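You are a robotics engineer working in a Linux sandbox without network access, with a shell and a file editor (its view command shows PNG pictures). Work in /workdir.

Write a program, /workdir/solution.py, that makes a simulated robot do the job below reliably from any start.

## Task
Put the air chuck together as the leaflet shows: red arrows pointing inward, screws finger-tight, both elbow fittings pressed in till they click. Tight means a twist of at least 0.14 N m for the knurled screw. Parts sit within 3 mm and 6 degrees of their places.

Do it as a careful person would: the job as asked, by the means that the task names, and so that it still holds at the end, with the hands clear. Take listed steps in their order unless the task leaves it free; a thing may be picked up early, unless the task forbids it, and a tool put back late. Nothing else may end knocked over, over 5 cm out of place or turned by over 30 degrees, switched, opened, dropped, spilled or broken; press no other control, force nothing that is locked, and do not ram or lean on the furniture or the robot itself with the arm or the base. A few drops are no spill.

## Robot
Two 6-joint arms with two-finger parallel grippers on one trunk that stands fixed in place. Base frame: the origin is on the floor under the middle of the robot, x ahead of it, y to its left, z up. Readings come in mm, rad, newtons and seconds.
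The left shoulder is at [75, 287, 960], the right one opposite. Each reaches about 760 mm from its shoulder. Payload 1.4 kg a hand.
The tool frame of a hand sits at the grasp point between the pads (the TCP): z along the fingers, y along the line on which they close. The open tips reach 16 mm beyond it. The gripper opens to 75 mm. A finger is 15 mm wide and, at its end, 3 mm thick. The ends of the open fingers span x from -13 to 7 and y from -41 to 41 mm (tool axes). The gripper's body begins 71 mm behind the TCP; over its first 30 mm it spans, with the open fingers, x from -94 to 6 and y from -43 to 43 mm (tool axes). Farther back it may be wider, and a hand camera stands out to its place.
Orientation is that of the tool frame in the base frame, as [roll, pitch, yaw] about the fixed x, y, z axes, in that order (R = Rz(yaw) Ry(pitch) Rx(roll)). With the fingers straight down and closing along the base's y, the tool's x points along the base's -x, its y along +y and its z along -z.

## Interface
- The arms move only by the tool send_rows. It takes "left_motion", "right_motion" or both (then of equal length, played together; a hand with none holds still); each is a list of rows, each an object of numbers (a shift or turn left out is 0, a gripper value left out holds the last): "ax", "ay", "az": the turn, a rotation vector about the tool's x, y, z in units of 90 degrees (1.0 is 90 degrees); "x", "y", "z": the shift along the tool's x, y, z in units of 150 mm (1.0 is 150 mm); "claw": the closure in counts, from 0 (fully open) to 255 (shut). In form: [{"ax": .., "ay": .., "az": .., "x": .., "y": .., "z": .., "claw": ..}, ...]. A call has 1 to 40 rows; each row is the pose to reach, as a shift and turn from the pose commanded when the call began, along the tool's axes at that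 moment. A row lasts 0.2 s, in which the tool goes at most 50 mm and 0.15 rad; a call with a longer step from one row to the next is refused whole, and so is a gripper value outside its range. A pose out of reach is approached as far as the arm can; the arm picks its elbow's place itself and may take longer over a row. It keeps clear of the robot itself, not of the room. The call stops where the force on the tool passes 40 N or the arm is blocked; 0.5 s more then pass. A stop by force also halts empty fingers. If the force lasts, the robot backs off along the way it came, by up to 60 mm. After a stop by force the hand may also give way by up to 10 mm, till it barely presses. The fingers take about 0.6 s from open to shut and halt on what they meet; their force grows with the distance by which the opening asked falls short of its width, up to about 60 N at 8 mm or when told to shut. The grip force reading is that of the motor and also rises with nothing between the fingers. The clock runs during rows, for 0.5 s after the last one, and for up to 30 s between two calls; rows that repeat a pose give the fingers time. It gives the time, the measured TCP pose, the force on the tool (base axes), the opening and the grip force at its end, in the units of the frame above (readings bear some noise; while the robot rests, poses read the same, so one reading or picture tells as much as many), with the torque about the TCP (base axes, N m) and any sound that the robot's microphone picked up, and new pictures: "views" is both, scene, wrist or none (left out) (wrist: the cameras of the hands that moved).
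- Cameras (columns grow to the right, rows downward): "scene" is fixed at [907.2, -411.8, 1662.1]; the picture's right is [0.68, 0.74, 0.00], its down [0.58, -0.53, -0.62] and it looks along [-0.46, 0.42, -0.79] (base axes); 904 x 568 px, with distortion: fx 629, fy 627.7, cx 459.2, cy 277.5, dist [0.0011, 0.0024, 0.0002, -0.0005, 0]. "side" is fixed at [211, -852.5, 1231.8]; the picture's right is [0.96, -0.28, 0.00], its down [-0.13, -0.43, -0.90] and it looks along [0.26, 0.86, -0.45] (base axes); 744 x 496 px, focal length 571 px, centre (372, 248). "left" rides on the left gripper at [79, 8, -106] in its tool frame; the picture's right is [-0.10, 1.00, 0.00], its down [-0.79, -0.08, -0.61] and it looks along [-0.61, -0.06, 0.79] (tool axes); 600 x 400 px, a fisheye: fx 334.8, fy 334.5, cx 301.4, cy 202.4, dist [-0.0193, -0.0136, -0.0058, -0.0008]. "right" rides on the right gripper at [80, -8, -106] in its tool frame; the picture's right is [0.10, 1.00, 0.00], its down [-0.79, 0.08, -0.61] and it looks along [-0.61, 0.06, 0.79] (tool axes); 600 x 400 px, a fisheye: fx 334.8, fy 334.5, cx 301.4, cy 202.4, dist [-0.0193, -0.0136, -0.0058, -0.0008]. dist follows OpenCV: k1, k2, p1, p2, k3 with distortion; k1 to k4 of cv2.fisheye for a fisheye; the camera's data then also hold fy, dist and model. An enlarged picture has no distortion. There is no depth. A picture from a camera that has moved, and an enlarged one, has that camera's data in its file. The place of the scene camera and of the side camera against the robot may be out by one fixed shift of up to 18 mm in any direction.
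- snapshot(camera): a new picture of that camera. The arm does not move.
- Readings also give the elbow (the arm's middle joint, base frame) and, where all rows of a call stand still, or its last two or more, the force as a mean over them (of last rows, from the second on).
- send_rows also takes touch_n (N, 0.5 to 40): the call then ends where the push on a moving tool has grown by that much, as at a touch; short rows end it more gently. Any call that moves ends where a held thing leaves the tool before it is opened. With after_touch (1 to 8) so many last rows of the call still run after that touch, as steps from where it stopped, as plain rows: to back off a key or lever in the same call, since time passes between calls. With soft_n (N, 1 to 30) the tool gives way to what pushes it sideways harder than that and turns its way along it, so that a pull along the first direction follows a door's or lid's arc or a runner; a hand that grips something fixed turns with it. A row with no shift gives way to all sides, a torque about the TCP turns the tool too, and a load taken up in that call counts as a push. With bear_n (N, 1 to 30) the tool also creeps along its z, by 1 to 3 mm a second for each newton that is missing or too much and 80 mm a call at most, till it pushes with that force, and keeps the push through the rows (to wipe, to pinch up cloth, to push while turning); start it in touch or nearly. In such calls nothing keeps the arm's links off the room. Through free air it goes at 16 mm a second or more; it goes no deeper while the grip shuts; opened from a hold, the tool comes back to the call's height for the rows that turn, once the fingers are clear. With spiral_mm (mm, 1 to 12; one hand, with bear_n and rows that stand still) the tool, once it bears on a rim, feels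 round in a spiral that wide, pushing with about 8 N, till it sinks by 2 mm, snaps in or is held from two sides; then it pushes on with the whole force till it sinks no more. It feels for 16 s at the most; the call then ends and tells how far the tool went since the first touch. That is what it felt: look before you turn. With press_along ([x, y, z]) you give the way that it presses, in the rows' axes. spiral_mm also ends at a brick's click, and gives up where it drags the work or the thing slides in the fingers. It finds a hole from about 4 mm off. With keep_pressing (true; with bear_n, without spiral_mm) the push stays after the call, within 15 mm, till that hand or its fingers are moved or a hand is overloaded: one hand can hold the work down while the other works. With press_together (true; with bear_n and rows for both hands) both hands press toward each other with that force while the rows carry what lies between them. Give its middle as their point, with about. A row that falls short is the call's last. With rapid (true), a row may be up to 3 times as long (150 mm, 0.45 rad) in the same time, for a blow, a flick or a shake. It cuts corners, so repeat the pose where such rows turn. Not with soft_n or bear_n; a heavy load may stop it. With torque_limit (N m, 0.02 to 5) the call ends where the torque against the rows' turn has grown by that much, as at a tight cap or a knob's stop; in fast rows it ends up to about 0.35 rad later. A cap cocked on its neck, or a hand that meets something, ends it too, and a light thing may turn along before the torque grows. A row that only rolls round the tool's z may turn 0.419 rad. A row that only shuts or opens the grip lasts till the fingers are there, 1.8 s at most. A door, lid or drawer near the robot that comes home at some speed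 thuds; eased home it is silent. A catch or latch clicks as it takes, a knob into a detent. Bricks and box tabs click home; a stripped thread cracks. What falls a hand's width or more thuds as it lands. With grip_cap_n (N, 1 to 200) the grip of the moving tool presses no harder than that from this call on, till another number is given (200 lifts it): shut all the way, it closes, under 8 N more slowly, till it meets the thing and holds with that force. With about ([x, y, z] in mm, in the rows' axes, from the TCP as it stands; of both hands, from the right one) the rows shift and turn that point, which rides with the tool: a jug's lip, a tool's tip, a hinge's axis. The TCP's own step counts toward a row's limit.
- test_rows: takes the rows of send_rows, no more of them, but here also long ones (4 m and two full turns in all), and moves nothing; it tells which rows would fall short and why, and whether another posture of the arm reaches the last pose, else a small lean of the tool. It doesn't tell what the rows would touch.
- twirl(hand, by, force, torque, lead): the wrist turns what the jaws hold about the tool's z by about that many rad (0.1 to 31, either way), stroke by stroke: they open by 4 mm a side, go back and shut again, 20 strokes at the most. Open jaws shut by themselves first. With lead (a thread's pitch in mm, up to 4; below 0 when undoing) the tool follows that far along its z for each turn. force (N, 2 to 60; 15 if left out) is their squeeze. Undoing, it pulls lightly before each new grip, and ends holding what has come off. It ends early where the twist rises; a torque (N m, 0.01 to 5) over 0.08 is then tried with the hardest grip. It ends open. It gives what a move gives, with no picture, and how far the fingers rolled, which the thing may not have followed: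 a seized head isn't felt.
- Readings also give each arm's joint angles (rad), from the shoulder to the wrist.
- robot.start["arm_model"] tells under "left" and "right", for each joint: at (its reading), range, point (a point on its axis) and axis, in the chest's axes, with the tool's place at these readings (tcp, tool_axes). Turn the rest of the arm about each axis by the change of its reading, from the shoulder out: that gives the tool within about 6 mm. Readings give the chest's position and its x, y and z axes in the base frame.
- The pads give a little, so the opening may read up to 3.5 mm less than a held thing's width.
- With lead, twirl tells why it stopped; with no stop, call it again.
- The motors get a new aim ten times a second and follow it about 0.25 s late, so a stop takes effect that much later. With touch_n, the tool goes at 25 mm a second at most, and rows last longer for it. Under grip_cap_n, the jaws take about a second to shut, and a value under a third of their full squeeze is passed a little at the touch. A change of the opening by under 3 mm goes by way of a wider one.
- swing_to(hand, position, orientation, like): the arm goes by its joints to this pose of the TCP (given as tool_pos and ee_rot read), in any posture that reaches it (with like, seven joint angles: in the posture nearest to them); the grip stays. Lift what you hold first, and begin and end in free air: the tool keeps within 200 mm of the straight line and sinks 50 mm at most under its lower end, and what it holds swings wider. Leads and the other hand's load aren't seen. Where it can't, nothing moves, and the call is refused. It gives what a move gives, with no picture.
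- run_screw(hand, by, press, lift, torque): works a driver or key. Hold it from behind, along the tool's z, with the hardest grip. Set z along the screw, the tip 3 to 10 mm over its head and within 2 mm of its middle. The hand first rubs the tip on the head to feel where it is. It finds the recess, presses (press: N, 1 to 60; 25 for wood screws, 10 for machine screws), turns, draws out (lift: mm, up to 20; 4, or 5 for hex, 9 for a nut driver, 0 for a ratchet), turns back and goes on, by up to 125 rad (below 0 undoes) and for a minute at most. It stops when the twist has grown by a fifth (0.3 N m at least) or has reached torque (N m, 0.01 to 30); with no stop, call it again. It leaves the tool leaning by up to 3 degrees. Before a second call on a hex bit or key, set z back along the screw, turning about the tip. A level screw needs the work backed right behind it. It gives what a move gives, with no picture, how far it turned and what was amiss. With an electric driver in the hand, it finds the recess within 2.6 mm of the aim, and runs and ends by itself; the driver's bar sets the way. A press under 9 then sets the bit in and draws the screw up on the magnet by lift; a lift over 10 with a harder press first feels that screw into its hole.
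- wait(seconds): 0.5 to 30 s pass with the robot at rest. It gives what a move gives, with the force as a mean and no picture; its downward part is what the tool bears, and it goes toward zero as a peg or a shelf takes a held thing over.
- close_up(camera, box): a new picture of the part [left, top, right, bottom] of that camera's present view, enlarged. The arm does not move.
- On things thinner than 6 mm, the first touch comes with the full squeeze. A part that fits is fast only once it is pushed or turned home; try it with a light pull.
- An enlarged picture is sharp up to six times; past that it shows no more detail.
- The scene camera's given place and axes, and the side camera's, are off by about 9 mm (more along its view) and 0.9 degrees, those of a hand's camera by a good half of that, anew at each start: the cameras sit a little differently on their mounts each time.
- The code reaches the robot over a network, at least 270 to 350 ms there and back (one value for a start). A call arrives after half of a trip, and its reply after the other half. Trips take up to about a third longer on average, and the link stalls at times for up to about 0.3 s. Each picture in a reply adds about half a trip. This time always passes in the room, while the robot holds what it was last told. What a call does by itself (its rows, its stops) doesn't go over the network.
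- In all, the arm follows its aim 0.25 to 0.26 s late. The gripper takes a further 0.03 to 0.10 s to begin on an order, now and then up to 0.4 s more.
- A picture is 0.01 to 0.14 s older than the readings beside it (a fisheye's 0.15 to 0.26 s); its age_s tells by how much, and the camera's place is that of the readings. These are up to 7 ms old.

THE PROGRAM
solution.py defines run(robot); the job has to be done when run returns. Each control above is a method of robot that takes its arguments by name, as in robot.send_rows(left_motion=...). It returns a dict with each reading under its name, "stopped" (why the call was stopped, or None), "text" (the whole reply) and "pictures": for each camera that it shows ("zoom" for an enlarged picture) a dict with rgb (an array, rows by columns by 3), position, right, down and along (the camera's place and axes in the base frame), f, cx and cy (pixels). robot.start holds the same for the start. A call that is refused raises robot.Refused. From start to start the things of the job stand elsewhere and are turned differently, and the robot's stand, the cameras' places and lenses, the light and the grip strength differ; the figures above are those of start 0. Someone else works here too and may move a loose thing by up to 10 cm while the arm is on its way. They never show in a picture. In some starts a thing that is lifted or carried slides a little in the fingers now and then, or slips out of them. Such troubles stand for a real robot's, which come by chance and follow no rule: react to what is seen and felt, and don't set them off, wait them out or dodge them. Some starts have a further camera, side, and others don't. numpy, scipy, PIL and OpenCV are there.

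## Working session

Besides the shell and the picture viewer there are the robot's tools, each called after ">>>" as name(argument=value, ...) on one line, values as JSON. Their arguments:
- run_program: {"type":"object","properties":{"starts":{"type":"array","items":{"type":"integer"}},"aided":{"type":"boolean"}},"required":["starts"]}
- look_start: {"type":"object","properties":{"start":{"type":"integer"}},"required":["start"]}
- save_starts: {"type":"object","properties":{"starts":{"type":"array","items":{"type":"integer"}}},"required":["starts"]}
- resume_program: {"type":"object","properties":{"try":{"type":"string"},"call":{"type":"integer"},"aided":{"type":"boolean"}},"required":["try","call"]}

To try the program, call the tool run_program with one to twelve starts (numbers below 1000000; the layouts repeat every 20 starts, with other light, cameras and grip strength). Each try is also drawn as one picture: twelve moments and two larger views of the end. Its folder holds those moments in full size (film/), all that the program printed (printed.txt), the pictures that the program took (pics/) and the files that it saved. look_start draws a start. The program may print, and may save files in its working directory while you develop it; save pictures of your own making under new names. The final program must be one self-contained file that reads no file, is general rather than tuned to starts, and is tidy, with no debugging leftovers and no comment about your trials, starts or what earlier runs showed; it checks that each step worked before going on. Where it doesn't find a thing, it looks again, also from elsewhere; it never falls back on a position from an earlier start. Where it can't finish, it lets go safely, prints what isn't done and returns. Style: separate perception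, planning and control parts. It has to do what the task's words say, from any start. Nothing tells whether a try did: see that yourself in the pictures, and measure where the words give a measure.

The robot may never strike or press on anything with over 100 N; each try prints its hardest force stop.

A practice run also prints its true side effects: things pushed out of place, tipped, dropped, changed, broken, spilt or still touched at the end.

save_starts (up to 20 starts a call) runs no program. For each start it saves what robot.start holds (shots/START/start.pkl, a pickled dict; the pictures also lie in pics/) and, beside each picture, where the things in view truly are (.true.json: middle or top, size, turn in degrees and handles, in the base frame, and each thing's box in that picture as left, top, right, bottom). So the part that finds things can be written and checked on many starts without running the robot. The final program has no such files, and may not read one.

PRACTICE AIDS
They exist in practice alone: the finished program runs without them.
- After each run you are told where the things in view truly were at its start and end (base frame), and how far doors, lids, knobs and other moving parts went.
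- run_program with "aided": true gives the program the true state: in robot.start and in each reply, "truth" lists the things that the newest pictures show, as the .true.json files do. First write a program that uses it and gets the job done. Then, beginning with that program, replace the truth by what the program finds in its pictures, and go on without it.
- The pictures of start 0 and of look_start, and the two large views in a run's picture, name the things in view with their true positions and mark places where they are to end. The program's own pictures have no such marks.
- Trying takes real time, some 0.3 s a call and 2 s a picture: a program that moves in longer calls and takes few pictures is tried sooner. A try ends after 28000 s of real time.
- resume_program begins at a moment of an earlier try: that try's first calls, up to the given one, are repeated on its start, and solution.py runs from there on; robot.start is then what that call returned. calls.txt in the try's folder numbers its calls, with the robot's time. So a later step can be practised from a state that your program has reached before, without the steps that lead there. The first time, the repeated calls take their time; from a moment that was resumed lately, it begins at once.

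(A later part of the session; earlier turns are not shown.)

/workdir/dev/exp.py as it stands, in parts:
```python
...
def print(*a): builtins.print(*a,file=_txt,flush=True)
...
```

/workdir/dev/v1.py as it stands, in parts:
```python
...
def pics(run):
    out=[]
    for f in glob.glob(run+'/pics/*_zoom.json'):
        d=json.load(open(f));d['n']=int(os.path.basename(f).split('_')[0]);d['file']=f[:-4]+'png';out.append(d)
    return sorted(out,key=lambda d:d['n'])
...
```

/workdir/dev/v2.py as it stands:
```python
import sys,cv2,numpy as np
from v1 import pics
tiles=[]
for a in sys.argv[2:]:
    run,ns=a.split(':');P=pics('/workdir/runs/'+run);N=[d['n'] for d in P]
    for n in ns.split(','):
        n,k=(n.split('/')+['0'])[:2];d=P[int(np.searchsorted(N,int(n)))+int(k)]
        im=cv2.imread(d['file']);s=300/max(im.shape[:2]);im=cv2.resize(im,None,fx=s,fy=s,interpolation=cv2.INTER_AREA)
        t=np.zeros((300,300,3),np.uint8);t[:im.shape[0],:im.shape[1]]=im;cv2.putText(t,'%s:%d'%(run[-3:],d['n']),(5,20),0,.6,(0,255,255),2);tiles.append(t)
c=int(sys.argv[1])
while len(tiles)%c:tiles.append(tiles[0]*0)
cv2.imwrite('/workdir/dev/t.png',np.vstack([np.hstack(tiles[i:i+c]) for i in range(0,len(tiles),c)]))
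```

>>> run_program(starts=[600,601,603,605,606,607,608,610,612,616], aided=false)

```text
start 600: the program ran to its end; ended at 3215 s after 1256 calls; force stops 0; side effects: none; picture: runs/037_start600/film.png
truly, at the start (base frame, mm): green spring middle [411.0, 381.0, 768.0], turned -90.0 degrees; green spring middle [411.0, 326.0, 768.0], turned -90.0 degrees; green spring middle [412.0, 271.0, 768.0], turned -90.0 degrees; bronze piston middle [619.0, 408.0, 748.0], turned -96.0 degrees; wedge slide middle [436.0, 212.0, 764.0], turned 4.0 degrees; wedge slide middle [437.0, 160.0, 764.0], turned -4.0 degrees; red seal ring middle [642.0, 214.0, 757.0], turned -100.0 degrees; chuck cover middle [595.0, -257.0, 759.0], turned -101.0 degrees; locating block middle [392.0, -203.0, 769.0], turned 3.0 degrees; locating block middle [392.0, -247.0, 769.0], turned -3.0 degrees; locating block middle [392.0, -291.0, 769.0], turned 3.0 degrees; locating block middle [392.0, -335.0, 770.0], turned -3.0 degrees; knurled screw middle [448.0, -218.0, 761.0], turned -90.0 degrees; knurled screw middle [448.0, -288.0, 761.0], turned -90.0 degrees; knurled screw middle [448.0, -358.0, 761.0], turned -90.0 degrees; knurled screw middle [447.0, -428.0, 761.0], turned -90.0 degrees
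truly, at the end (base frame, mm): green spring middle [551.0, -24.0, 762.0], turned -135.0 degrees; green spring middle [551.0, 24.0, 762.0], turned -4.0 degrees; green spring middle [593.0, 0.0, 762.0], turned -161.0 degrees; bronze piston middle [565.0, 0.0, 781.0], turned -105.0 degrees; wedge slide middle [565.0, -41.0, 795.0], turned -90.0 degrees; wedge slide middle [565.0, 40.0, 795.0], turned 91.0 degrees; red seal ring middle [565.0, 0.0, 799.0], turned -141.0 degrees; chuck cover middle [565.0, 0.0, 807.0], turned -90.0 degrees; locating block middle [607.0, 0.0, 818.0], turned -1.0 degrees; locating block middle [565.0, 42.0, 818.0], turned -90.0 degrees; locating block middle [565.0, -43.0, 818.0], turned 91.0 degrees; locating block middle [523.0, 0.0, 818.0], turned 0.0 degrees; knurled screw middle [607.0, 42.0, 810.0], turned -82.0 degrees; knurled screw middle [607.0, -43.0, 810.0], turned -91.0 degrees; knurled screw middle [523.0, 42.0, 810.0], turned -110.0 degrees; knurled screw middle [523.0, -43.0, 810.0], turned -109.0 degrees
The chuck is assembled.

start 601: the program ran to its end; ended at 2832 s after 1032 calls; force stops 0; side effects: none; picture: runs/037_start601/film.png
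truly, at the start (base frame, mm): green spring middle [385.0, 437.0, 768.0], turned -84.0 degrees; green spring middle [391.0, 383.0, 768.0], turned -84.0 degrees; green spring middle [397.0, 328.0, 768.0], turned -84.0 degrees; bronze piston middle [587.0, 424.0, 748.0], turned -84.0 degrees; wedge slide middle [427.0, 271.0, 764.0], turned 10.0 degrees; wedge slide middle [433.0, 219.0, 764.0], turned 2.0 degrees; red seal ring middle [633.0, 262.0, 757.0], turned -93.0 degrees; chuck cover middle [606.0, -246.0, 759.0], turned -91.0 degrees; locating block middle [388.0, -222.0, 769.0], turned 11.0 degrees; locating block middle [394.0, -266.0, 769.0], turned 5.0 degrees; locating block middle [400.0, -310.0, 769.0], turned 11.0 degrees; locating block middle [406.0, -353.0, 770.0], turned 5.0 degrees; knurled screw middle [446.0, -229.0, 761.0], turned -82.0 degrees; knurled screw middle [455.0, -299.0, 761.0], turned -82.0 degrees; knurled screw middle [465.0, -368.0, 761.0], turned -82.0 degrees; knurled screw middle [475.0, -437.0, 761.0], turned -82.0 degrees
truly, at the end (base frame, mm): green spring middle [551.0, -25.0, 762.0], turned -153.0 degrees; green spring middle [552.0, 24.0, 762.0], turned 14.0 degrees; green spring middle [594.0, -1.0, 762.0], turned -43.0 degrees; bronze piston middle [565.0, -1.0, 781.0], turned -94.0 degrees; wedge slide middle [565.0, -42.0, 795.0], turned -90.0 degrees; wedge slide middle [565.0, 42.0, 795.0], turned 90.0 degrees; red seal ring middle [566.0, 0.0, 799.0], turned -113.0 degrees; chuck cover middle [565.0, -1.0, 807.0], turned -90.0 degrees; locating block middle [607.0, -1.0, 818.0], turned 0.0 degrees; locating block middle [565.0, 41.0, 818.0], turned 90.0 degrees; locating block middle [565.0, -43.0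, 818.0], turned 90.0 degrees; locating block middle [523.0, -1.0, 818.0], turned 0.0 degrees; knurled screw middle [607.0, 42.0, 810.0], turned -35.0 degrees; knurled screw middle [607.0, -43.0, 810.0], turned -78.0 degrees; knurled screw middle [523.0, 42.0, 810.0], turned -76.0 degrees; knurled screw middle [523.0, -43.0, 810.0], turned -97.0 degrees
The chuck is assembled.

start 603: the program ran to its end; ended at 2826 s after 1083 calls; force stops 0; side effects: none; picture: runs/037_start603/film.png
truly, at the start (base frame, mm): green spring middle [382.0, 425.0, 768.0], turned -87.0 degrees; green spring middle [384.0, 370.0, 768.0], turned -87.0 degrees; green spring middle [387.0, 315.0, 768.0], turned -87.0 degrees; bronze piston middle [689.0, 373.0, 748.0], turned -81.0 degrees; wedge slide middle [414.0, 257.0, 764.0], turned 7.0 degrees; wedge slide middle [416.0, 205.0, 764.0], turned -1.0 degrees; red seal ring middle [622.0, 204.0, 757.0], turned -101.0 degrees; chuck cover middle [638.0, -250.0, 759.0], turned -76.0 degrees; locating block middle [383.0, -186.0, 769.0], turned 11.0 degrees; locating block middle [390.0, -229.0, 769.0], turned 5.0 degrees; locating block middle [396.0, -273.0, 769.0], turned 11.0 degrees; locating block middle [402.0, -317.0, 770.0], turned 5.0 degrees; knurled screw middle [441.0, -193.0, 761.0], turned -82.0 degrees; knurled screw middle [451.0, -262.0, 761.0], turned -82.0 degrees; knurled screw middle [461.0, -331.0, 761.0], turned -82.0 degrees; knurled screw middle [471.0, -401.0, 761.0], turned -82.0 degrees
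truly, at the end (base frame, mm): green spring middle [551.0, -24.0, 762.0], turned -138.0 degrees; green spring middle [551.0, 24.0, 762.0], turned -4.0 degrees; green spring middle [594.0, 0.0, 762.0], turned -37.0 degrees; bronze piston middle [566.0, -1.0, 781.0], turned -83.0 degrees; wedge slide middle [565.0, -42.0, 795.0], turned -90.0 degrees; wedge slide middle [565.0, 41.0, 795.0], turned 90.0 degrees; red seal ring middle [565.0, 0.0, 799.0], turned -144.0 degrees; chuck cover middle [565.0, -1.0, 807.0], turned -90.0 degrees; locating block middle [607.0, -1.0, 818.0], turned -1.0 degrees; locating block middle [565.0, 41.0, 818.0], turned -90.0 degrees; locating block middle [565.0, -43.0, 818.0], turned 90.0 degrees; locating block middle [523.0, -1.0, 818.0], turned 0.0 degrees; knurled screw middle [607.0, 42.0, 810.0], turned -47.0 degrees; knurled screw middle [607.0, -43.0, 810.0], turned -83.0 degrees; knurled screw middle [523.0, 42.0, 810.0], turned -80.0 degrees; knurled screw middle [523.0, -43.0, 810.0], turned -95.0 degrees
The chuck is assembled.

start 605: the program ran to its end; ended at 2693 s after 1017 calls; force stops 0; side effects: none; picture: runs/037_start605/film.png
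truly, at the start (base frame, mm): green spring middle [386.0, 424.0, 768.0], turned -90.0 degrees; green spring middle [385.0, 369.0, 768.0], turned -90.0 degrees; green spring middle [385.0, 314.0, 768.0], turned -90.0 degrees; bronze piston middle [553.0, 417.0, 748.0], turned -127.0 degrees; wedge slide middle [409.0, 254.0, 764.0], turned 4.0 degrees; wedge slide middle [409.0, 202.0, 764.0], turned -4.0 degrees; red seal ring middle [609.0, 217.0, 757.0], turned -98.0 degrees; chuck cover middle [604.0, -233.0, 759.0], turned -85.0 degrees; locating block middle [393.0, -174.0, 769.0], turned 4.0 degrees; locating block middle [394.0, -218.0, 769.0], turned -2.0 degrees; locating block middle [395.0, -262.0, 769.0], turned 4.0 degrees; locating block middle [396.0, -306.0, 770.0], turned -2.0 degrees; knurled screw middle [449.0, -188.0, 761.0], turned -89.0 degrees; knurled screw middle [451.0, -258.0, 761.0], turned -89.0 degrees; knurled screw middle [452.0, -328.0, 761.0], turned -89.0 degrees; knurled screw middle [454.0, -398.0, 761.0], turned -89.0 degrees
truly, at the end (base frame, mm): green spring middle [551.0, -24.0, 762.0], turned -135.0 degrees; green spring middle [550.0, 24.0, 762.0], turned -4.0 degrees; green spring middle [593.0, 0.0, 762.0], turned -158.0 degrees; bronze piston middle [565.0, 0.0, 781.0], turned -137.0 degrees; wedge slide middle [565.0, -42.0, 795.0], turned -90.0 degrees; wedge slide middle [565.0, 40.0, 795.0], turned 90.0 degrees; red seal ring middle [565.0, 0.0, 799.0], turned -127.0 degrees; chuck cover middle [565.0, 0.0, 807.0], turned -90.0 degrees; locating block middle [607.0, 0.0, 818.0], turned -1.0 degrees; locating block middle [565.0, 42.0, 818.0], turned -90.0 degrees; locating block middle [565.0, -42.0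, 818.0], turned -90.0 degrees; locating block middle [523.0, 0.0, 818.0], turned -1.0 degrees; knurled screw middle [607.0, 42.0, 810.0], turned -78.0 degrees; knurled screw middle [607.0, -43.0, 810.0], turned -90.0 degrees; knurled screw middle [523.0, 42.0, 810.0], turned -81.0 degrees; knurled screw middle [523.0, -43.0, 810.0], turned -109.0 degrees
The chuck is assembled.

start 606: the program ran to its end; ended at 2823 s after 1057 calls; force stops 0; side effects: none; picture: runs/037_start606/film.png
truly, at the start (base frame, mm): green spring middle [427.0, 385.0, 768.0], turned -100.0 degrees; green spring middle [418.0, 331.0, 768.0], turned -100.0 degrees; green spring middle [408.0, 276.0, 768.0], turned -100.0 degrees; bronze piston middle [675.0, 409.0, 748.0], turned -86.0 degrees; wedge slide middle [422.0, 213.0, 764.0], turned -6.0 degrees; wedge slide middle [413.0, 162.0, 764.0], turned -14.0 degrees; red seal ring middle [637.0, 213.0, 757.0], turned -81.0 degrees; chuck cover middle [611.0, -258.0, 759.0], turned -69.0 degrees; locating block middle [386.0, -159.0, 769.0], turned 8.0 degrees; locating block middle [390.0, -203.0, 769.0], turned 2.0 degrees; locating block middle [394.0, -247.0, 769.0], turned 8.0 degrees; locating block middle [397.0, -291.0, 770.0], turned 2.0 degrees; knurled screw middle [443.0, -170.0, 761.0], turned -85.0 degrees; knurled screw middle [449.0, -239.0, 761.0], turned -85.0 degrees; knurled screw middle [455.0, -309.0, 761.0], turned -85.0 degrees; knurled screw middle [461.0, -379.0, 761.0], turned -85.0 degrees
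truly, at the end (base frame, mm): green spring middle [550.0, -24.0, 762.0], turned 173.0 degrees; green spring middle [550.0, 24.0, 762.0], turned -24.0 degrees; green spring middle [594.0, 0.0, 762.0], turned -177.0 degrees; bronze piston middle [565.0, 0.0, 781.0], turned -82.0 degrees; wedge slide middle [565.0, -42.0, 795.0], turned -90.0 degrees; wedge slide middle [565.0, 41.0, 795.0], turned 89.0 degrees; red seal ring middle [565.0, 0.0, 799.0], turned -122.0 degrees; chuck cover middle [565.0, -1.0, 807.0], turned -90.0 degrees; locating block middle [607.0, -1.0, 818.0], turned 0.0 degrees; locating block middle [565.0, 41.0, 818.0], turned -90.0 degrees; locating block middle [565.0, -43.0, 818.0], turned -90.0 degrees; locating block middle [523.0, -1.0, 818.0], turned 0.0 degrees; knurled screw middle [607.0, 42.0, 810.0], turned -75.0 degrees; knurled screw middle [607.0, -43.0, 810.0], turned -87.0 degrees; knurled screw middle [523.0, 42.0, 810.0], turned -79.0 degrees; knurled screw middle [523.0, -43.0, 810.0], turned -103.0 degrees
The chuck is assembled.

start 607: the program ran to its end; ended at 2748 s after 1013 calls; force stops 0; side effects: none; picture: runs/037_start607/film.png
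truly, at the start (base frame, mm): green spring middle [410.0, 403.0, 768.0], turned -90.0 degrees; green spring middle [410.0, 348.0, 768.0], turned -90.0 degrees; green spring middle [410.0, 293.0, 768.0], turned -90.0 degrees; bronze piston middle [674.0, 404.0, 748.0], turned -91.0 degrees; wedge slide middle [434.0, 233.0, 764.0], turned 4.0 degrees; wedge slide middle [435.0, 181.0, 764.0], turned -4.0 degrees; red seal ring middle [630.0, 245.0, 757.0], turned -99.0 degrees; chuck cover middle [629.0, -220.0, 759.0], turned -69.0 degrees; locating block middle [407.0, -166.0, 769.0], turned 0.0 degrees; locating block middle [405.0, -209.0, 769.0], turned -6.0 degrees; locating block middle [402.0, -253.0, 769.0], turned 0.0 degrees; locating block middle [399.0, -297.0, 770.0], turned -6.0 degrees; knurled screw middle [462.0, -184.0, 761.0], turned -93.0 degrees; knurled screw middle [458.0, -254.0, 761.0], turned -93.0 degrees; knurled screw middle [454.0, -324.0, 761.0], turned -93.0 degrees; knurled screw middle [450.0, -393.0, 761.0], turned -93.0 degrees
truly, at the end (base frame, mm): green spring middle [550.0, -24.0, 762.0], turned -153.0 degrees; green spring middle [551.0, 24.0, 762.0], turned -3.0 degrees; green spring middle [593.0, -1.0, 762.0], turned -170.0 degrees; bronze piston middle [565.0, -1.0, 781.0], turned -90.0 degrees; wedge slide middle [565.0, -40.0, 795.0], turned -90.0 degrees; wedge slide middle [565.0, 41.0, 795.0], turned 90.0 degrees; red seal ring middle [565.0, 0.0, 799.0], turned -140.0 degrees; chuck cover middle [565.0, 0.0, 807.0], turned -90.0 degrees; locating block middle [608.0, 0.0, 818.0], turned 0.0 degrees; locating block middle [566.0, 42.0, 818.0], turned -90.0 degrees; locating block middle [565.0, -43.0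, 818.0], turned -90.0 degrees; locating block middle [523.0, 0.0, 818.0], turned 0.0 degrees; knurled screw middle [607.0, 42.0, 810.0], turned -87.0 degrees; knurled screw middle [607.0, -43.0, 810.0], turned -92.0 degrees; knurled screw middle [523.0, 42.0, 810.0], turned -87.0 degrees; knurled screw middle [523.0, -43.0, 810.0], turned -109.0 degrees
The chuck is assembled.

start 608: the program ran to its end; ended at 2876 s after 1063 calls; force stops 0; side effects: none; picture: runs/037_start608/film.png
truly, at the start (base frame, mm): green spring middle [391.0, 423.0, 768.0], turned -84.0 degrees; green spring middle [397.0, 369.0, 768.0], turned -84.0 degrees; green spring middle [403.0, 314.0, 768.0], turned -84.0 degrees; bronze piston middle [589.0, 405.0, 748.0], turned -58.0 degrees; wedge slide middle [434.0, 257.0, 764.0], turned 10.0 degrees; wedge slide middle [440.0, 205.0, 764.0], turned 2.0 degrees; red seal ring middle [623.0, 211.0, 757.0], turned -92.0 degrees; chuck cover middle [646.0, -252.0, 759.0], turned -83.0 degrees; locating block middle [377.0, -159.0, 769.0], turned 11.0 degrees; locating block middle [383.0, -202.0, 769.0], turned 5.0 degrees; locating block middle [390.0, -246.0, 769.0], turned 11.0 degrees; locating block middle [396.0, -289.0, 770.0], turned 5.0 degrees; knurled screw middle [435.0, -165.0, 761.0], turned -82.0 degrees; knurled screw middle [445.0, -235.0, 761.0], turned -82.0 degrees; knurled screw middle [455.0, -304.0, 761.0], turned -82.0 degrees; knurled screw middle [465.0, -373.0, 761.0], turned -82.0 degrees
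truly, at the end (base frame, mm): green spring middle [551.0, -25.0, 762.0], turned -143.0 degrees; green spring middle [551.0, 24.0, 762.0], turned 4.0 degrees; green spring middle [593.0, -1.0, 762.0], turned -34.0 degrees; bronze piston middle [565.0, -1.0, 781.0], turned -69.0 degrees; wedge slide middle [565.0, -42.0, 795.0], turned -90.0 degrees; wedge slide middle [565.0, 42.0, 795.0], turned 90.0 degrees; red seal ring middle [565.0, -1.0, 799.0], turned -135.0 degrees; chuck cover middle [565.0, -1.0, 807.0], turned -90.0 degrees; locating block middle [607.0, -1.0, 818.0], turned 0.0 degrees; locating block middle [565.0, 41.0, 818.0], turned -89.0 degrees; locating block middle [565.0, -43.0, 818.0], turned 91.0 degrees; locating block middle [523.0, -1.0, 818.0], turned 1.0 degrees; knurled screw middle [607.0, 42.0, 810.0], turned -49.0 degrees; knurled screw middle [607.0, -43.0, 810.0], turned -107.0 degrees; knurled screw middle [523.0, 42.0, 810.0], turned -72.0 degrees; knurled screw middle [523.0, -43.0, 810.0], turned -98.0 degrees
The chuck is assembled.

start 610: the program ran to its end; ended at 3030 s after 1089 calls; force stops 0; side effects: none; picture: runs/037_start610/film.png
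truly, at the start (base frame, mm): green spring middle [402.0, 401.0, 768.0], turned -83.0 degrees; green spring middle [409.0, 346.0, 768.0], turned -83.0 degrees; green spring middle [416.0, 292.0, 768.0], turned -83.0 degrees; bronze piston middle [597.0, 391.0, 748.0], turned -118.0 degrees; wedge slide middle [447.0, 235.0, 764.0], turned 11.0 degrees; wedge slide middle [454.0, 184.0, 764.0], turned 3.0 degrees; red seal ring middle [624.0, 209.0, 757.0], turned -88.0 degrees; chuck cover middle [630.0, -225.0, 759.0], turned -76.0 degrees; locating block middle [397.0, -145.0, 769.0], turned 4.0 degrees; locating block middle [397.0, -189.0, 769.0], turned -2.0 degrees; locating block middle [397.0, -233.0, 769.0], turned 4.0 degrees; locating block middle [398.0, -277.0, 770.0], turned -2.0 degrees; knurled screw middle [453.0, -159.0, 761.0], turned -89.0 degrees; knurled screw middle [453.0, -229.0, 761.0], turned -89.0 degrees; knurled screw middle [454.0, -299.0, 761.0], turned -89.0 degrees; knurled screw middle [455.0, -369.0, 761.0], turned -89.0 degrees
truly, at the end (base frame, mm): green spring middle [551.0, -24.0, 762.0], turned -138.0 degrees; green spring middle [550.0, 24.0, 762.0], turned 4.0 degrees; green spring middle [593.0, 0.0, 762.0], turned -163.0 degrees; bronze piston middle [565.0, -1.0, 781.0], turned -127.0 degrees; wedge slide middle [565.0, -42.0, 795.0], turned -90.0 degrees; wedge slide middle [565.0, 40.0, 795.0], turned 90.0 degrees; red seal ring middle [565.0, 0.0, 799.0], turned -128.0 degrees; chuck cover middle [565.0, 0.0, 807.0], turned -90.0 degrees; locating block middle [607.0, 0.0, 818.0], turned -1.0 degrees; locating block middle [565.0, 41.0, 818.0], turned -90.0 degrees; locating block middle [565.0, -42.0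, 818.0], turned -90.0 degrees; locating block middle [524.0, 0.0, 818.0], turned 0.0 degrees; knurled screw middle [607.0, 42.0, 810.0], turned -95.0 degrees; knurled screw middle [607.0, -43.0, 810.0], turned -90.0 degrees; knurled screw middle [523.0, 42.0, 810.0], turned -76.0 degrees; knurled screw middle [523.0, -43.0, 810.0], turned -99.0 degrees
The chuck is assembled.

start 612: the program ran to its end; ended at 2622 s after 973 calls; force stops 0; side effects: none; picture: runs/037_start612/film.png
truly, at the start (base frame, mm): green spring middle [418.0, 394.0, 768.0], turned -98.0 degrees; green spring middle [410.0, 340.0, 768.0], turned -98.0 degrees; green spring middle [402.0, 286.0, 768.0], turned -98.0 degrees; bronze piston middle [687.0, 386.0, 748.0], turned -117.0 degrees; wedge slide middle [417.0, 223.0, 764.0], turned -4.0 degrees; wedge slide middle [410.0, 171.0, 764.0], turned -12.0 degrees; red seal ring middle [668.0, 195.0, 757.0], turned -97.0 degrees; chuck cover middle [605.0, -275.0, 759.0], turned -98.0 degrees; locating block middle [415.0, -184.0, 769.0], turned -5.0 degrees; locating block middle [408.0, -227.0, 769.0], turned -11.0 degrees; locating block middle [402.0, -271.0, 769.0], turned -5.0 degrees; locating block middle [396.0, -314.0, 770.0], turned -11.0 degrees; knurled screw middle [468.0, -206.0, 761.0], turned -98.0 degrees; knurled screw middle [458.0, -276.0, 761.0], turned -98.0 degrees; knurled screw middle [448.0, -345.0, 761.0], turned -98.0 degrees; knurled screw middle [438.0, -414.0, 761.0], turned -98.0 degrees
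truly, at the end (base frame, mm): green spring middle [552.0, -24.0, 762.0], turned -152.0 degrees; green spring middle [550.0, 24.0, 762.0], turned -17.0 degrees; green spring middle [593.0, 0.0, 762.0], turned -172.0 degrees; bronze piston middle [565.0, -1.0, 781.0], turned -110.0 degrees; wedge slide middle [565.0, -40.0, 795.0], turned -90.0 degrees; wedge slide middle [565.0, 41.0, 795.0], turned 90.0 degrees; red seal ring middle [565.0, 0.0, 799.0], turned -114.0 degrees; chuck cover middle [565.0, -1.0, 807.0], turned -90.0 degrees; locating block middle [607.0, -1.0, 818.0], turned 0.0 degrees; locating block middle [565.0, 42.0, 818.0], turned -90.0 degrees; locating block middle [565.0, -43.0, 818.0], turned -90.0 degrees; locating block middle [523.0, 0.0, 818.0], turned 0.0 degrees; knurled screw middle [607.0, 42.0, 810.0], turned -92.0 degrees; knurled screw middle [607.0, -43.0, 810.0], turned -102.0 degrees; knurled screw middle [523.0, 42.0, 810.0], turned -83.0 degrees; knurled screw middle [523.0, -43.0, 810.0], turned -108.0 degrees
The chuck is assembled.

start 616: the program ran to its end; ended at 2900 s after 1097 calls; force stops 0; side effects: none; picture: runs/037_start616/film.png
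truly, at the start (base frame, mm): green spring middle [428.0, 410.0, 768.0], turned -96.0 degrees; green spring middle [422.0, 356.0, 768.0], turned -96.0 degrees; green spring middle [416.0, 301.0, 768.0], turned -96.0 degrees; bronze piston middle [644.0, 387.0, 748.0], turned -65.0 degrees; wedge slide middle [434.0, 239.0, 764.0], turned -2.0 degrees; wedge slide middle [428.0, 187.0, 764.0], turned -10.0 degrees; red seal ring middle [628.0, 203.0, 757.0], turned -92.0 degrees; chuck cover middle [651.0, -253.0, 759.0], turned -70.0 degrees; locating block middle [426.0, -200.0, 769.0], turned 1.0 degrees; locating block middle [424.0, -244.0, 769.0], turned -5.0 degrees; locating block middle [423.0, -288.0, 769.0], turned 1.0 degrees; locating block middle [422.0, -332.0, 770.0], turned -5.0 degrees; knurled screw middle [481.0, -216.0, 761.0], turned -92.0 degrees; knurled screw middle [479.0, -286.0, 761.0], turned -92.0 degrees; knurled screw middle [477.0, -356.0, 761.0], turned -92.0 degrees; knurled screw middle [475.0, -426.0, 761.0], turned -92.0 degrees
truly, at the end (base frame, mm): green spring middle [551.0, -24.0, 762.0], turned 169.0 degrees; green spring middle [551.0, 23.0, 762.0], turned -16.0 degrees; green spring middle [594.0, 0.0, 762.0], turned 180.0 degrees; bronze piston middle [566.0, -1.0, 781.0], turned -80.0 degrees; wedge slide middle [565.0, -41.0, 795.0], turned -91.0 degrees; wedge slide middle [565.0, 40.0, 795.0], turned 91.0 degrees; red seal ring middle [565.0, 0.0, 799.0], turned -97.0 degrees; chuck cover middle [565.0, 0.0, 807.0], turned -90.0 degrees; locating block middle [608.0, -1.0, 818.0], turned 0.0 degrees; locating block middle [565.0, 42.0, 818.0], turned -90.0 degrees; locating block middle [565.0, -42.0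, 818.0], turned 89.0 degrees; locating block middle [524.0, 0.0, 818.0], turned 0.0 degrees; knurled screw middle [607.0, 42.0, 810.0], turned -79.0 degrees; knurled screw middle [607.0, -43.0, 810.0], turned -103.0 degrees; knurled screw middle [523.0, 42.0, 810.0], turned -93.0 degrees; knurled screw middle [523.0, -43.0, 810.0], turned -105.0 degrees
The chuck is assembled.
```

```bash
cd /workdir; cd dev; python v1.py 037 > /dev/null; cp t.png last037.png; (timeout 400 python v3.py 037 > v3.out &) ; cat > v4.py <<'EOF'
"""Re-anchorings (they follow any stop) and the picture that comes next."""
import sys,glob,numpy as np,cv2
from v1 import pics
for run in sorted(glob.glob('/workdir/runs/03[67]_*')):
    P=pics(run);L=[l.split() for l in open(run+'/calls.txt')];k=0;out=[];last=-99
    for i,l in enumerate(L):
        if l[3]=='close_up':k+=1
        if l[3]=='swing_to':
            nxt=[x[3] for x in L[i+1:i+7]];both='swing_to' in nxt and 'close_up' not in nxt[:nxt.index('swing_to')]
            if i-last>6:out.append('%d%s'%(float(l[1]),'*p%d'%P[k]['n'] if both else ''))
            last=i
    print(run[-12:],*out)
EOF
python v4.py; sleep 100; cat v3.out
```

```text
036_start602 87 1207 1222 1274 1325*p577 1367 1664 1681 1724 1790 2039 2092 2137 2181 2218 2254 2568 2626
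036_start604 1171 1204 1572 1634 1869 1917 1952 2267 2327
036_start609 432 510 909*p411 949 1328 1364 1675 1765 1831 2142 2184 2483 2546
036_start611 88 814 905 1238 1274 1567 1587 1606 1649 1692 1760 2229 2256 2288 2315 2344 2358 2393 2513 2910
036_start613 40 88 422 471 902 1203 1297 1333 1617 1637 1685 1728 1790 2079 2114 2403 2468
036_start614 857 1319 1356 1652 1720 1781 2046 2083 2125 2389 2446 2622*p1023
036_start615 88 438 496 977 1325 1360 1673 1719 1760 1822 2078 2116 2375 2425 2484 2535*p1010
036_start617 1240 1278 1373 1592 1683 1742 2006 2044 2378 2432
036_start618 845*p376 1304*p542 1374 1594 1638 1698 1980 2019 2057 2325 2386
036_start619 95 1267 1303 1343 1684 1743 1942 2063 2101 2144 2400 2455
037_start600 392 495 546 1091 1282 1315 1616 1655 1698 1755 1803*p765 1848*p786 1873*p800 1922*p822 1967*p843 2011*p865 2060*p894 2096 2368 2415 2453 2530 2766 2825
037_start601 886 1265 1300 1628 1675 1735 2009 2048 2351 2415
037_start603 83 1246 1278 1594 1643 1704 1973 2010 2296 2354
037_start605 935 1142 1185 1220 1508 1545 1591 1655 1911 1955 1991 2273 2330
037_start606 40 591 637 1307 1339 1676 1735 2008 2048 2095 2235 2361 2416
037_start607 85 1190 1223 1528 1545 1591 1652 1895 1944 1981 2273 2331
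037_start608 393 901 1288 1323 1393 1620 1668 1714 1772 2047 2085 2162 2414 2468
037_start610 38 603 659 1010*p413 1490 1523 1824 1926 1988 2255 2292 2362 2578 2639
037_start612 86 1173 1205 1505 1548 1611 1864 1903 2185 2242
037_start616 31 601*p284 1211 1228 1274 1311 1663 1737 2011 2050 2076*p856 2427 2492 2694
600 | 2v 0.87 [-0.1  0.2  1.2] 0.9deg | 1v 0.88 [-0.4  1.4  0. ] 1.7deg
601 | 2v 0.91 [-0.   0.6  0.1] 0.6deg | 2v 0.93 [-0.   0.6  0.1] 1.0deg
603 | 2v 0.84 [0.3 0.4 0.1] 0.5deg | 2v 0.90 [0.1 0.3 1. ] 0.5deg
605 | 2v 0.85 [-0.5  0.1  0.7] 0.3deg | 1v 0.78 [-0.5  0.3  0.6] 1.4deg
606 | 2v 0.87 [-0.1  0.5  0. ] 0.7deg | 2v 0.90 [-0.2  0.3 -0. ] 0.5deg
607 | 2v 0.91 [-0.3  0.1  0.3] 0.3deg | 2v 0.95 [-0.1  0.2  0.1] 1.1deg
608 | 2v 0.85 [0.3 0.6 0.3] 1.2deg | 1v 0.94 [-0.2  0.4  0.5] 1.3deg
610 | 2v 0.86 [0.2 0.5 1. ] 0.9deg | 2v 0.90 [0.1 0.4 0. ] 0.6deg
612 | 2v 0.89 [-0.1  0.3  0.1] 0.6deg | 2v 0.93 [-0.   0.3  0.1] 0.6deg
616 | 2v 0.77 [ 0.2  0.3 -0. ] 0.6deg | 2v 0.85 [0.3 0.5 0.3] 1.5deg
```

```bash
cd /workdir/dev; rm t.png; python v2.py 5 037_start610:413/-2,413/-1,413,413/1,413/2 037_start616:284/-2,284/-1,284,284/1,284/2,856/-2,856/-1,856,856/1,856/2 037_start600:765/-1,765,786,843,894 && cp t.png a.png; python v2.py 5 036_start602:577/-2,577/-1,577,577/1,577/2 036_start609:411/-2,411/-1,411,411/1,411/2 036_start618:376/-2,376/-1,376,376/1,376/2,542/-2,542/-1,542,542/1,542/2 && cp t.png b.png; awk '$2>1795 && $2<1885 {printf "%s %s; ", $2, $4}' ../runs/037_start600/calls.txt
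```

```text
1797.1 send_rows; 1797.4 close_up; 1798.0 close_up; 1802.7 send_rows; 1803.7 swing_to; 1805.9 send_rows; 1806.9 swing_to; 1809.1 send_rows; 1809.5 close_up; 1810.0 close_up; 1812.1 swing_to; 1814.2 send_rows; 1816.2 send_rows; 1818.2 send_rows; 1820.2 send_rows; 1822.2 send_rows; 1826.2 send_rows; 1830.3 send_rows; 1834.7 send_rows; 1839.1 send_rows; 1841.0 send_rows; 1843.0 send_rows; 1843.3 close_up; 1843.8 close_up; 1847.0 send_rows; 1848.0 swing_to; 1850.3 send_rows; 1851.3 swing_to; 1853.5 send_rows; 1853.8 close_up; 1854.3 close_up; 1856.5 swing_to; 1858.9 send_rows; 1860.7 send_rows; 1864.1 send_rows; 1864.4 close_up; 1864.9 close_up; 1867.8 send_rows; 1872.3 send_rows; 1873.3 swing_to; 1875.5 send_rows; 1876.5 swing_to; 1878.9 send_rows; 1879.2 close_up; 1879.8 close_up; 1881.7 swing_to; 1883.8 send_rows; 
```

View /workdir/dev/a.png

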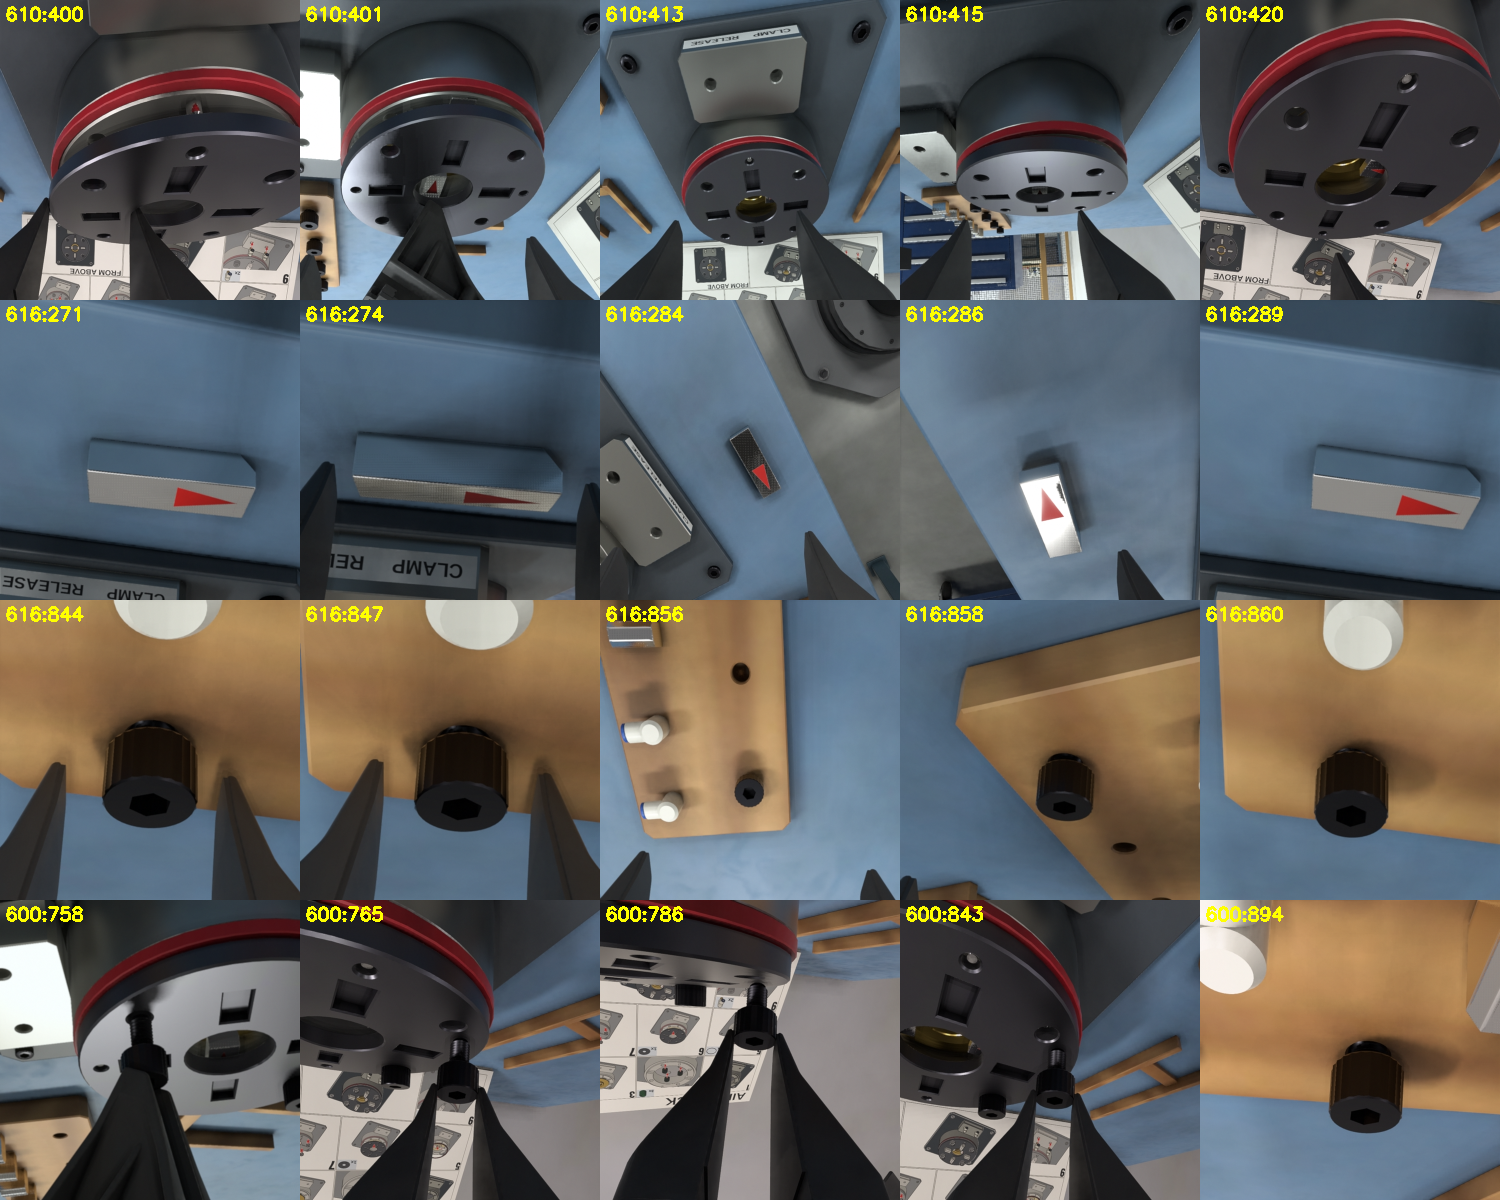

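View /workdir/dev/b.png

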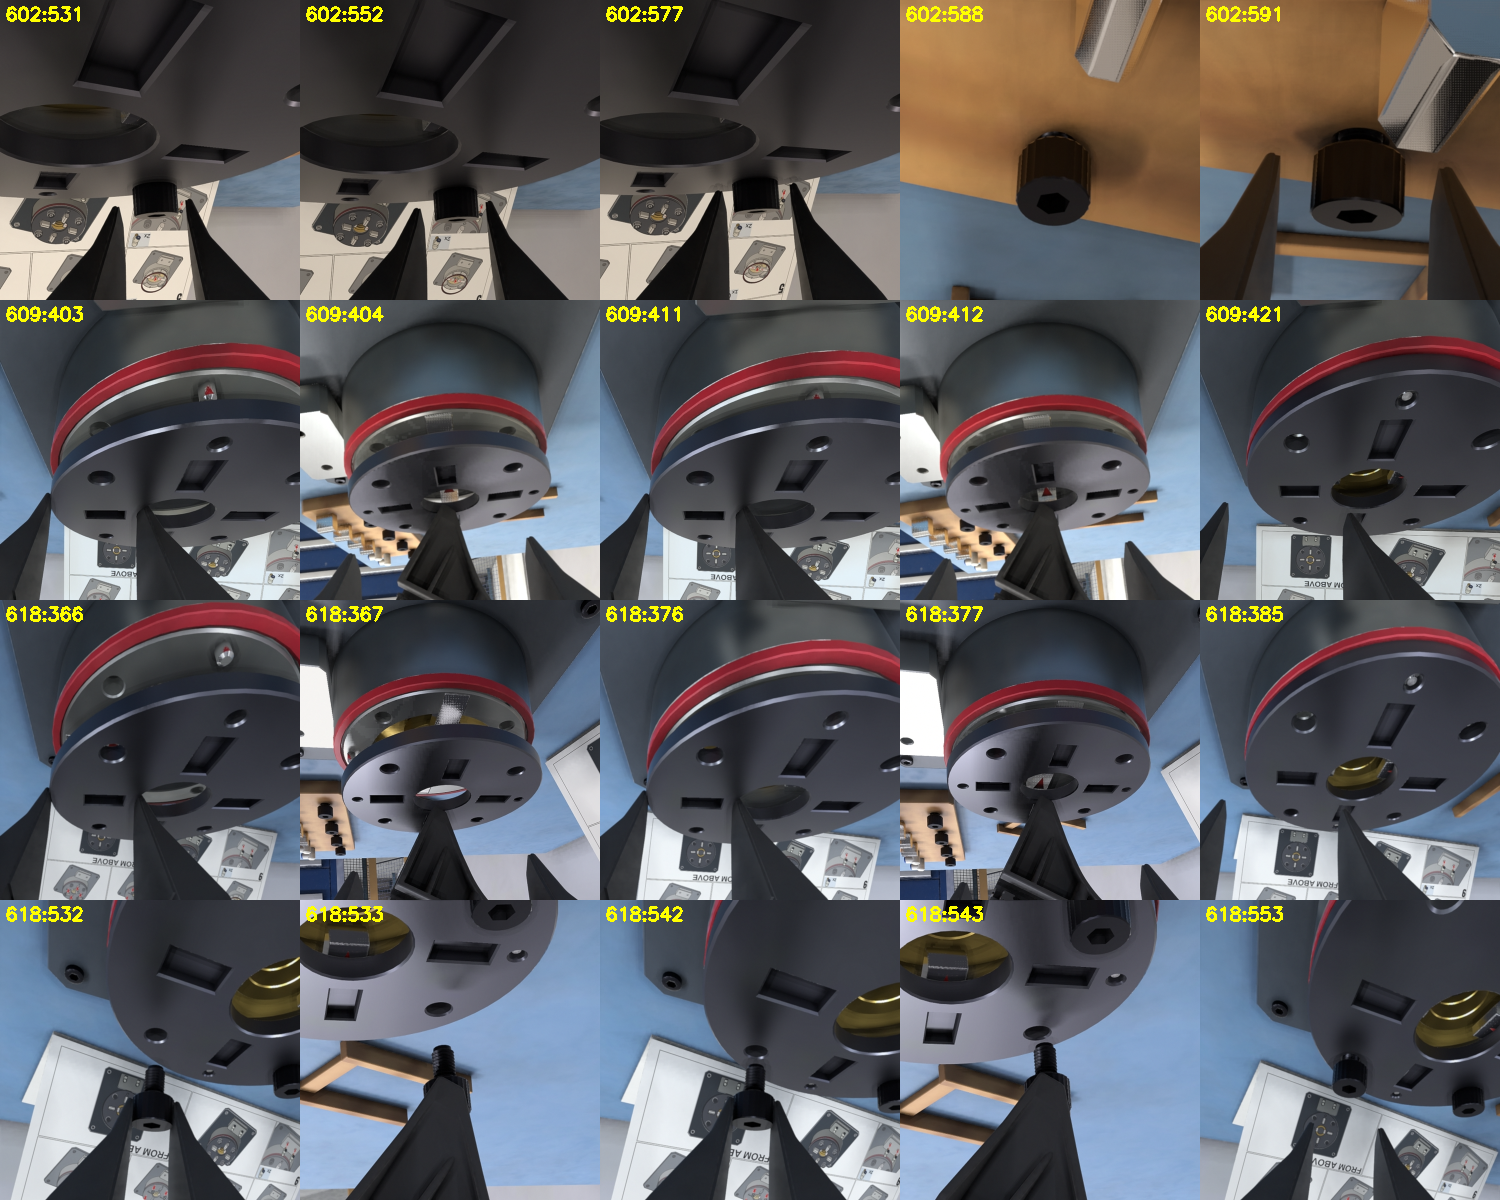

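View /workdir/dev/last037.png

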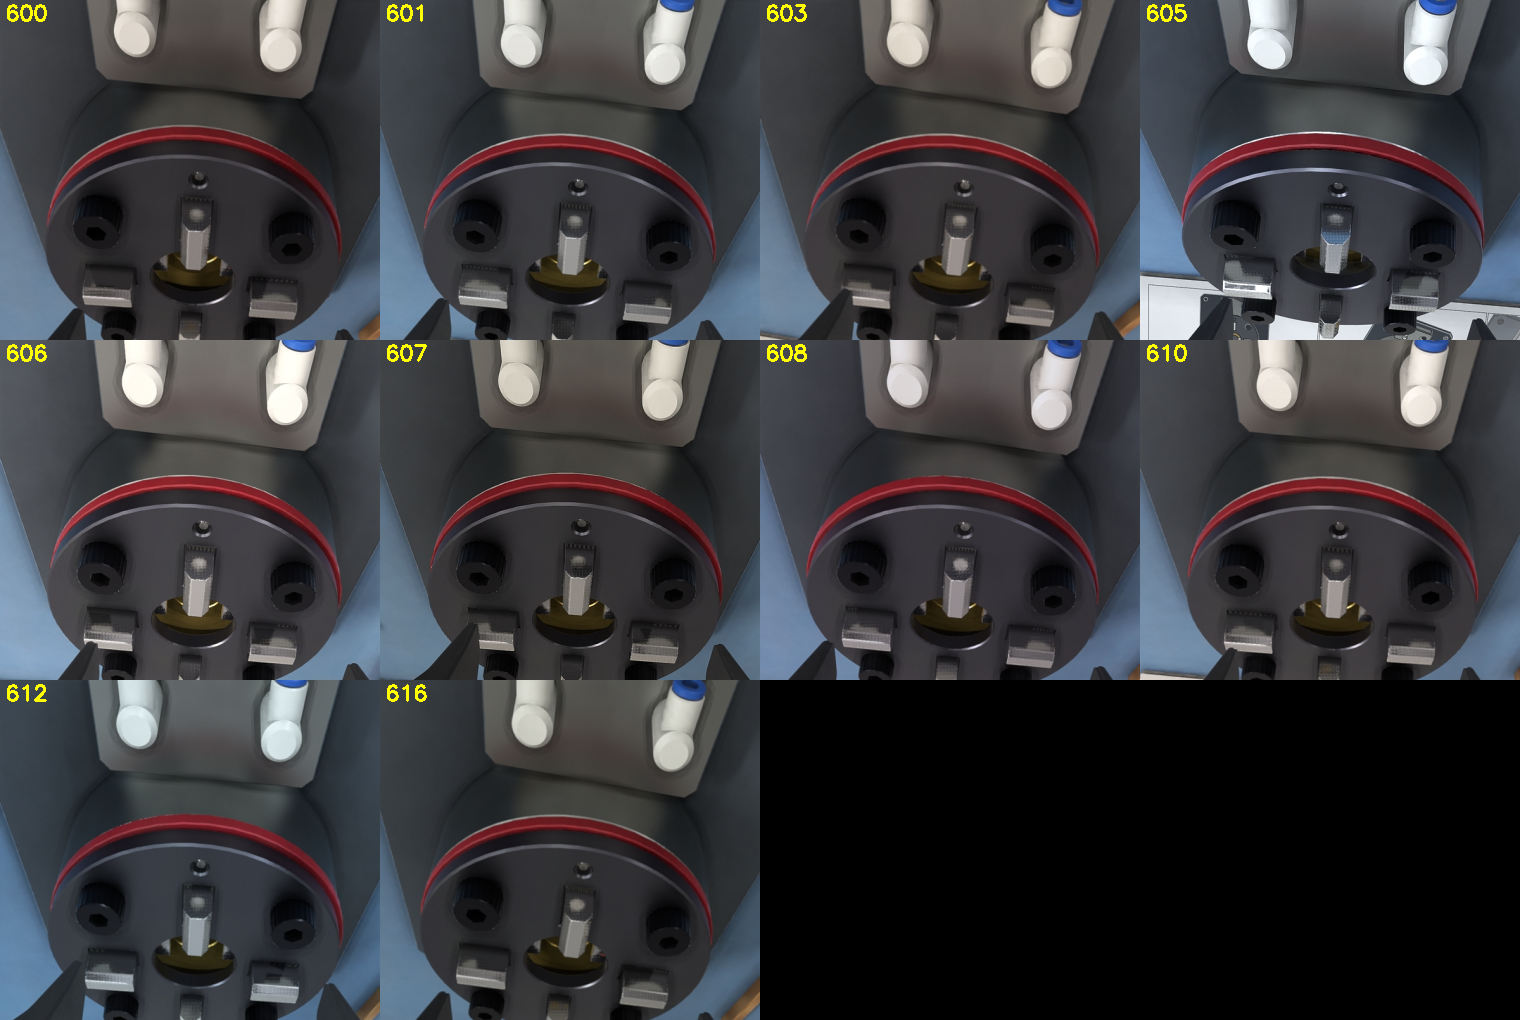

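```bash
cd /workdir; cmp solution.py runs/036_start602/solution.py && cmp solution.py runs/037_start616/solution.py && echo identical; grep -nE '^(import|from) |print\(' solution.py; grep -cE 'DBG|open\(|truth' solution.py
```

```text
identical
7:from contextlib import suppress
9:import cv2
10:import numpy as np
11:from scipy.spatial.transform import Rotation
2606:            print(f'Stopped: {reason}.')
2612:                print(f'The hands are not clear yet: {reason}.')
2614:        print('Not fitted: ' + ', '.join(missing) + '.' if missing else 'The chuck is assembled.')
0
```

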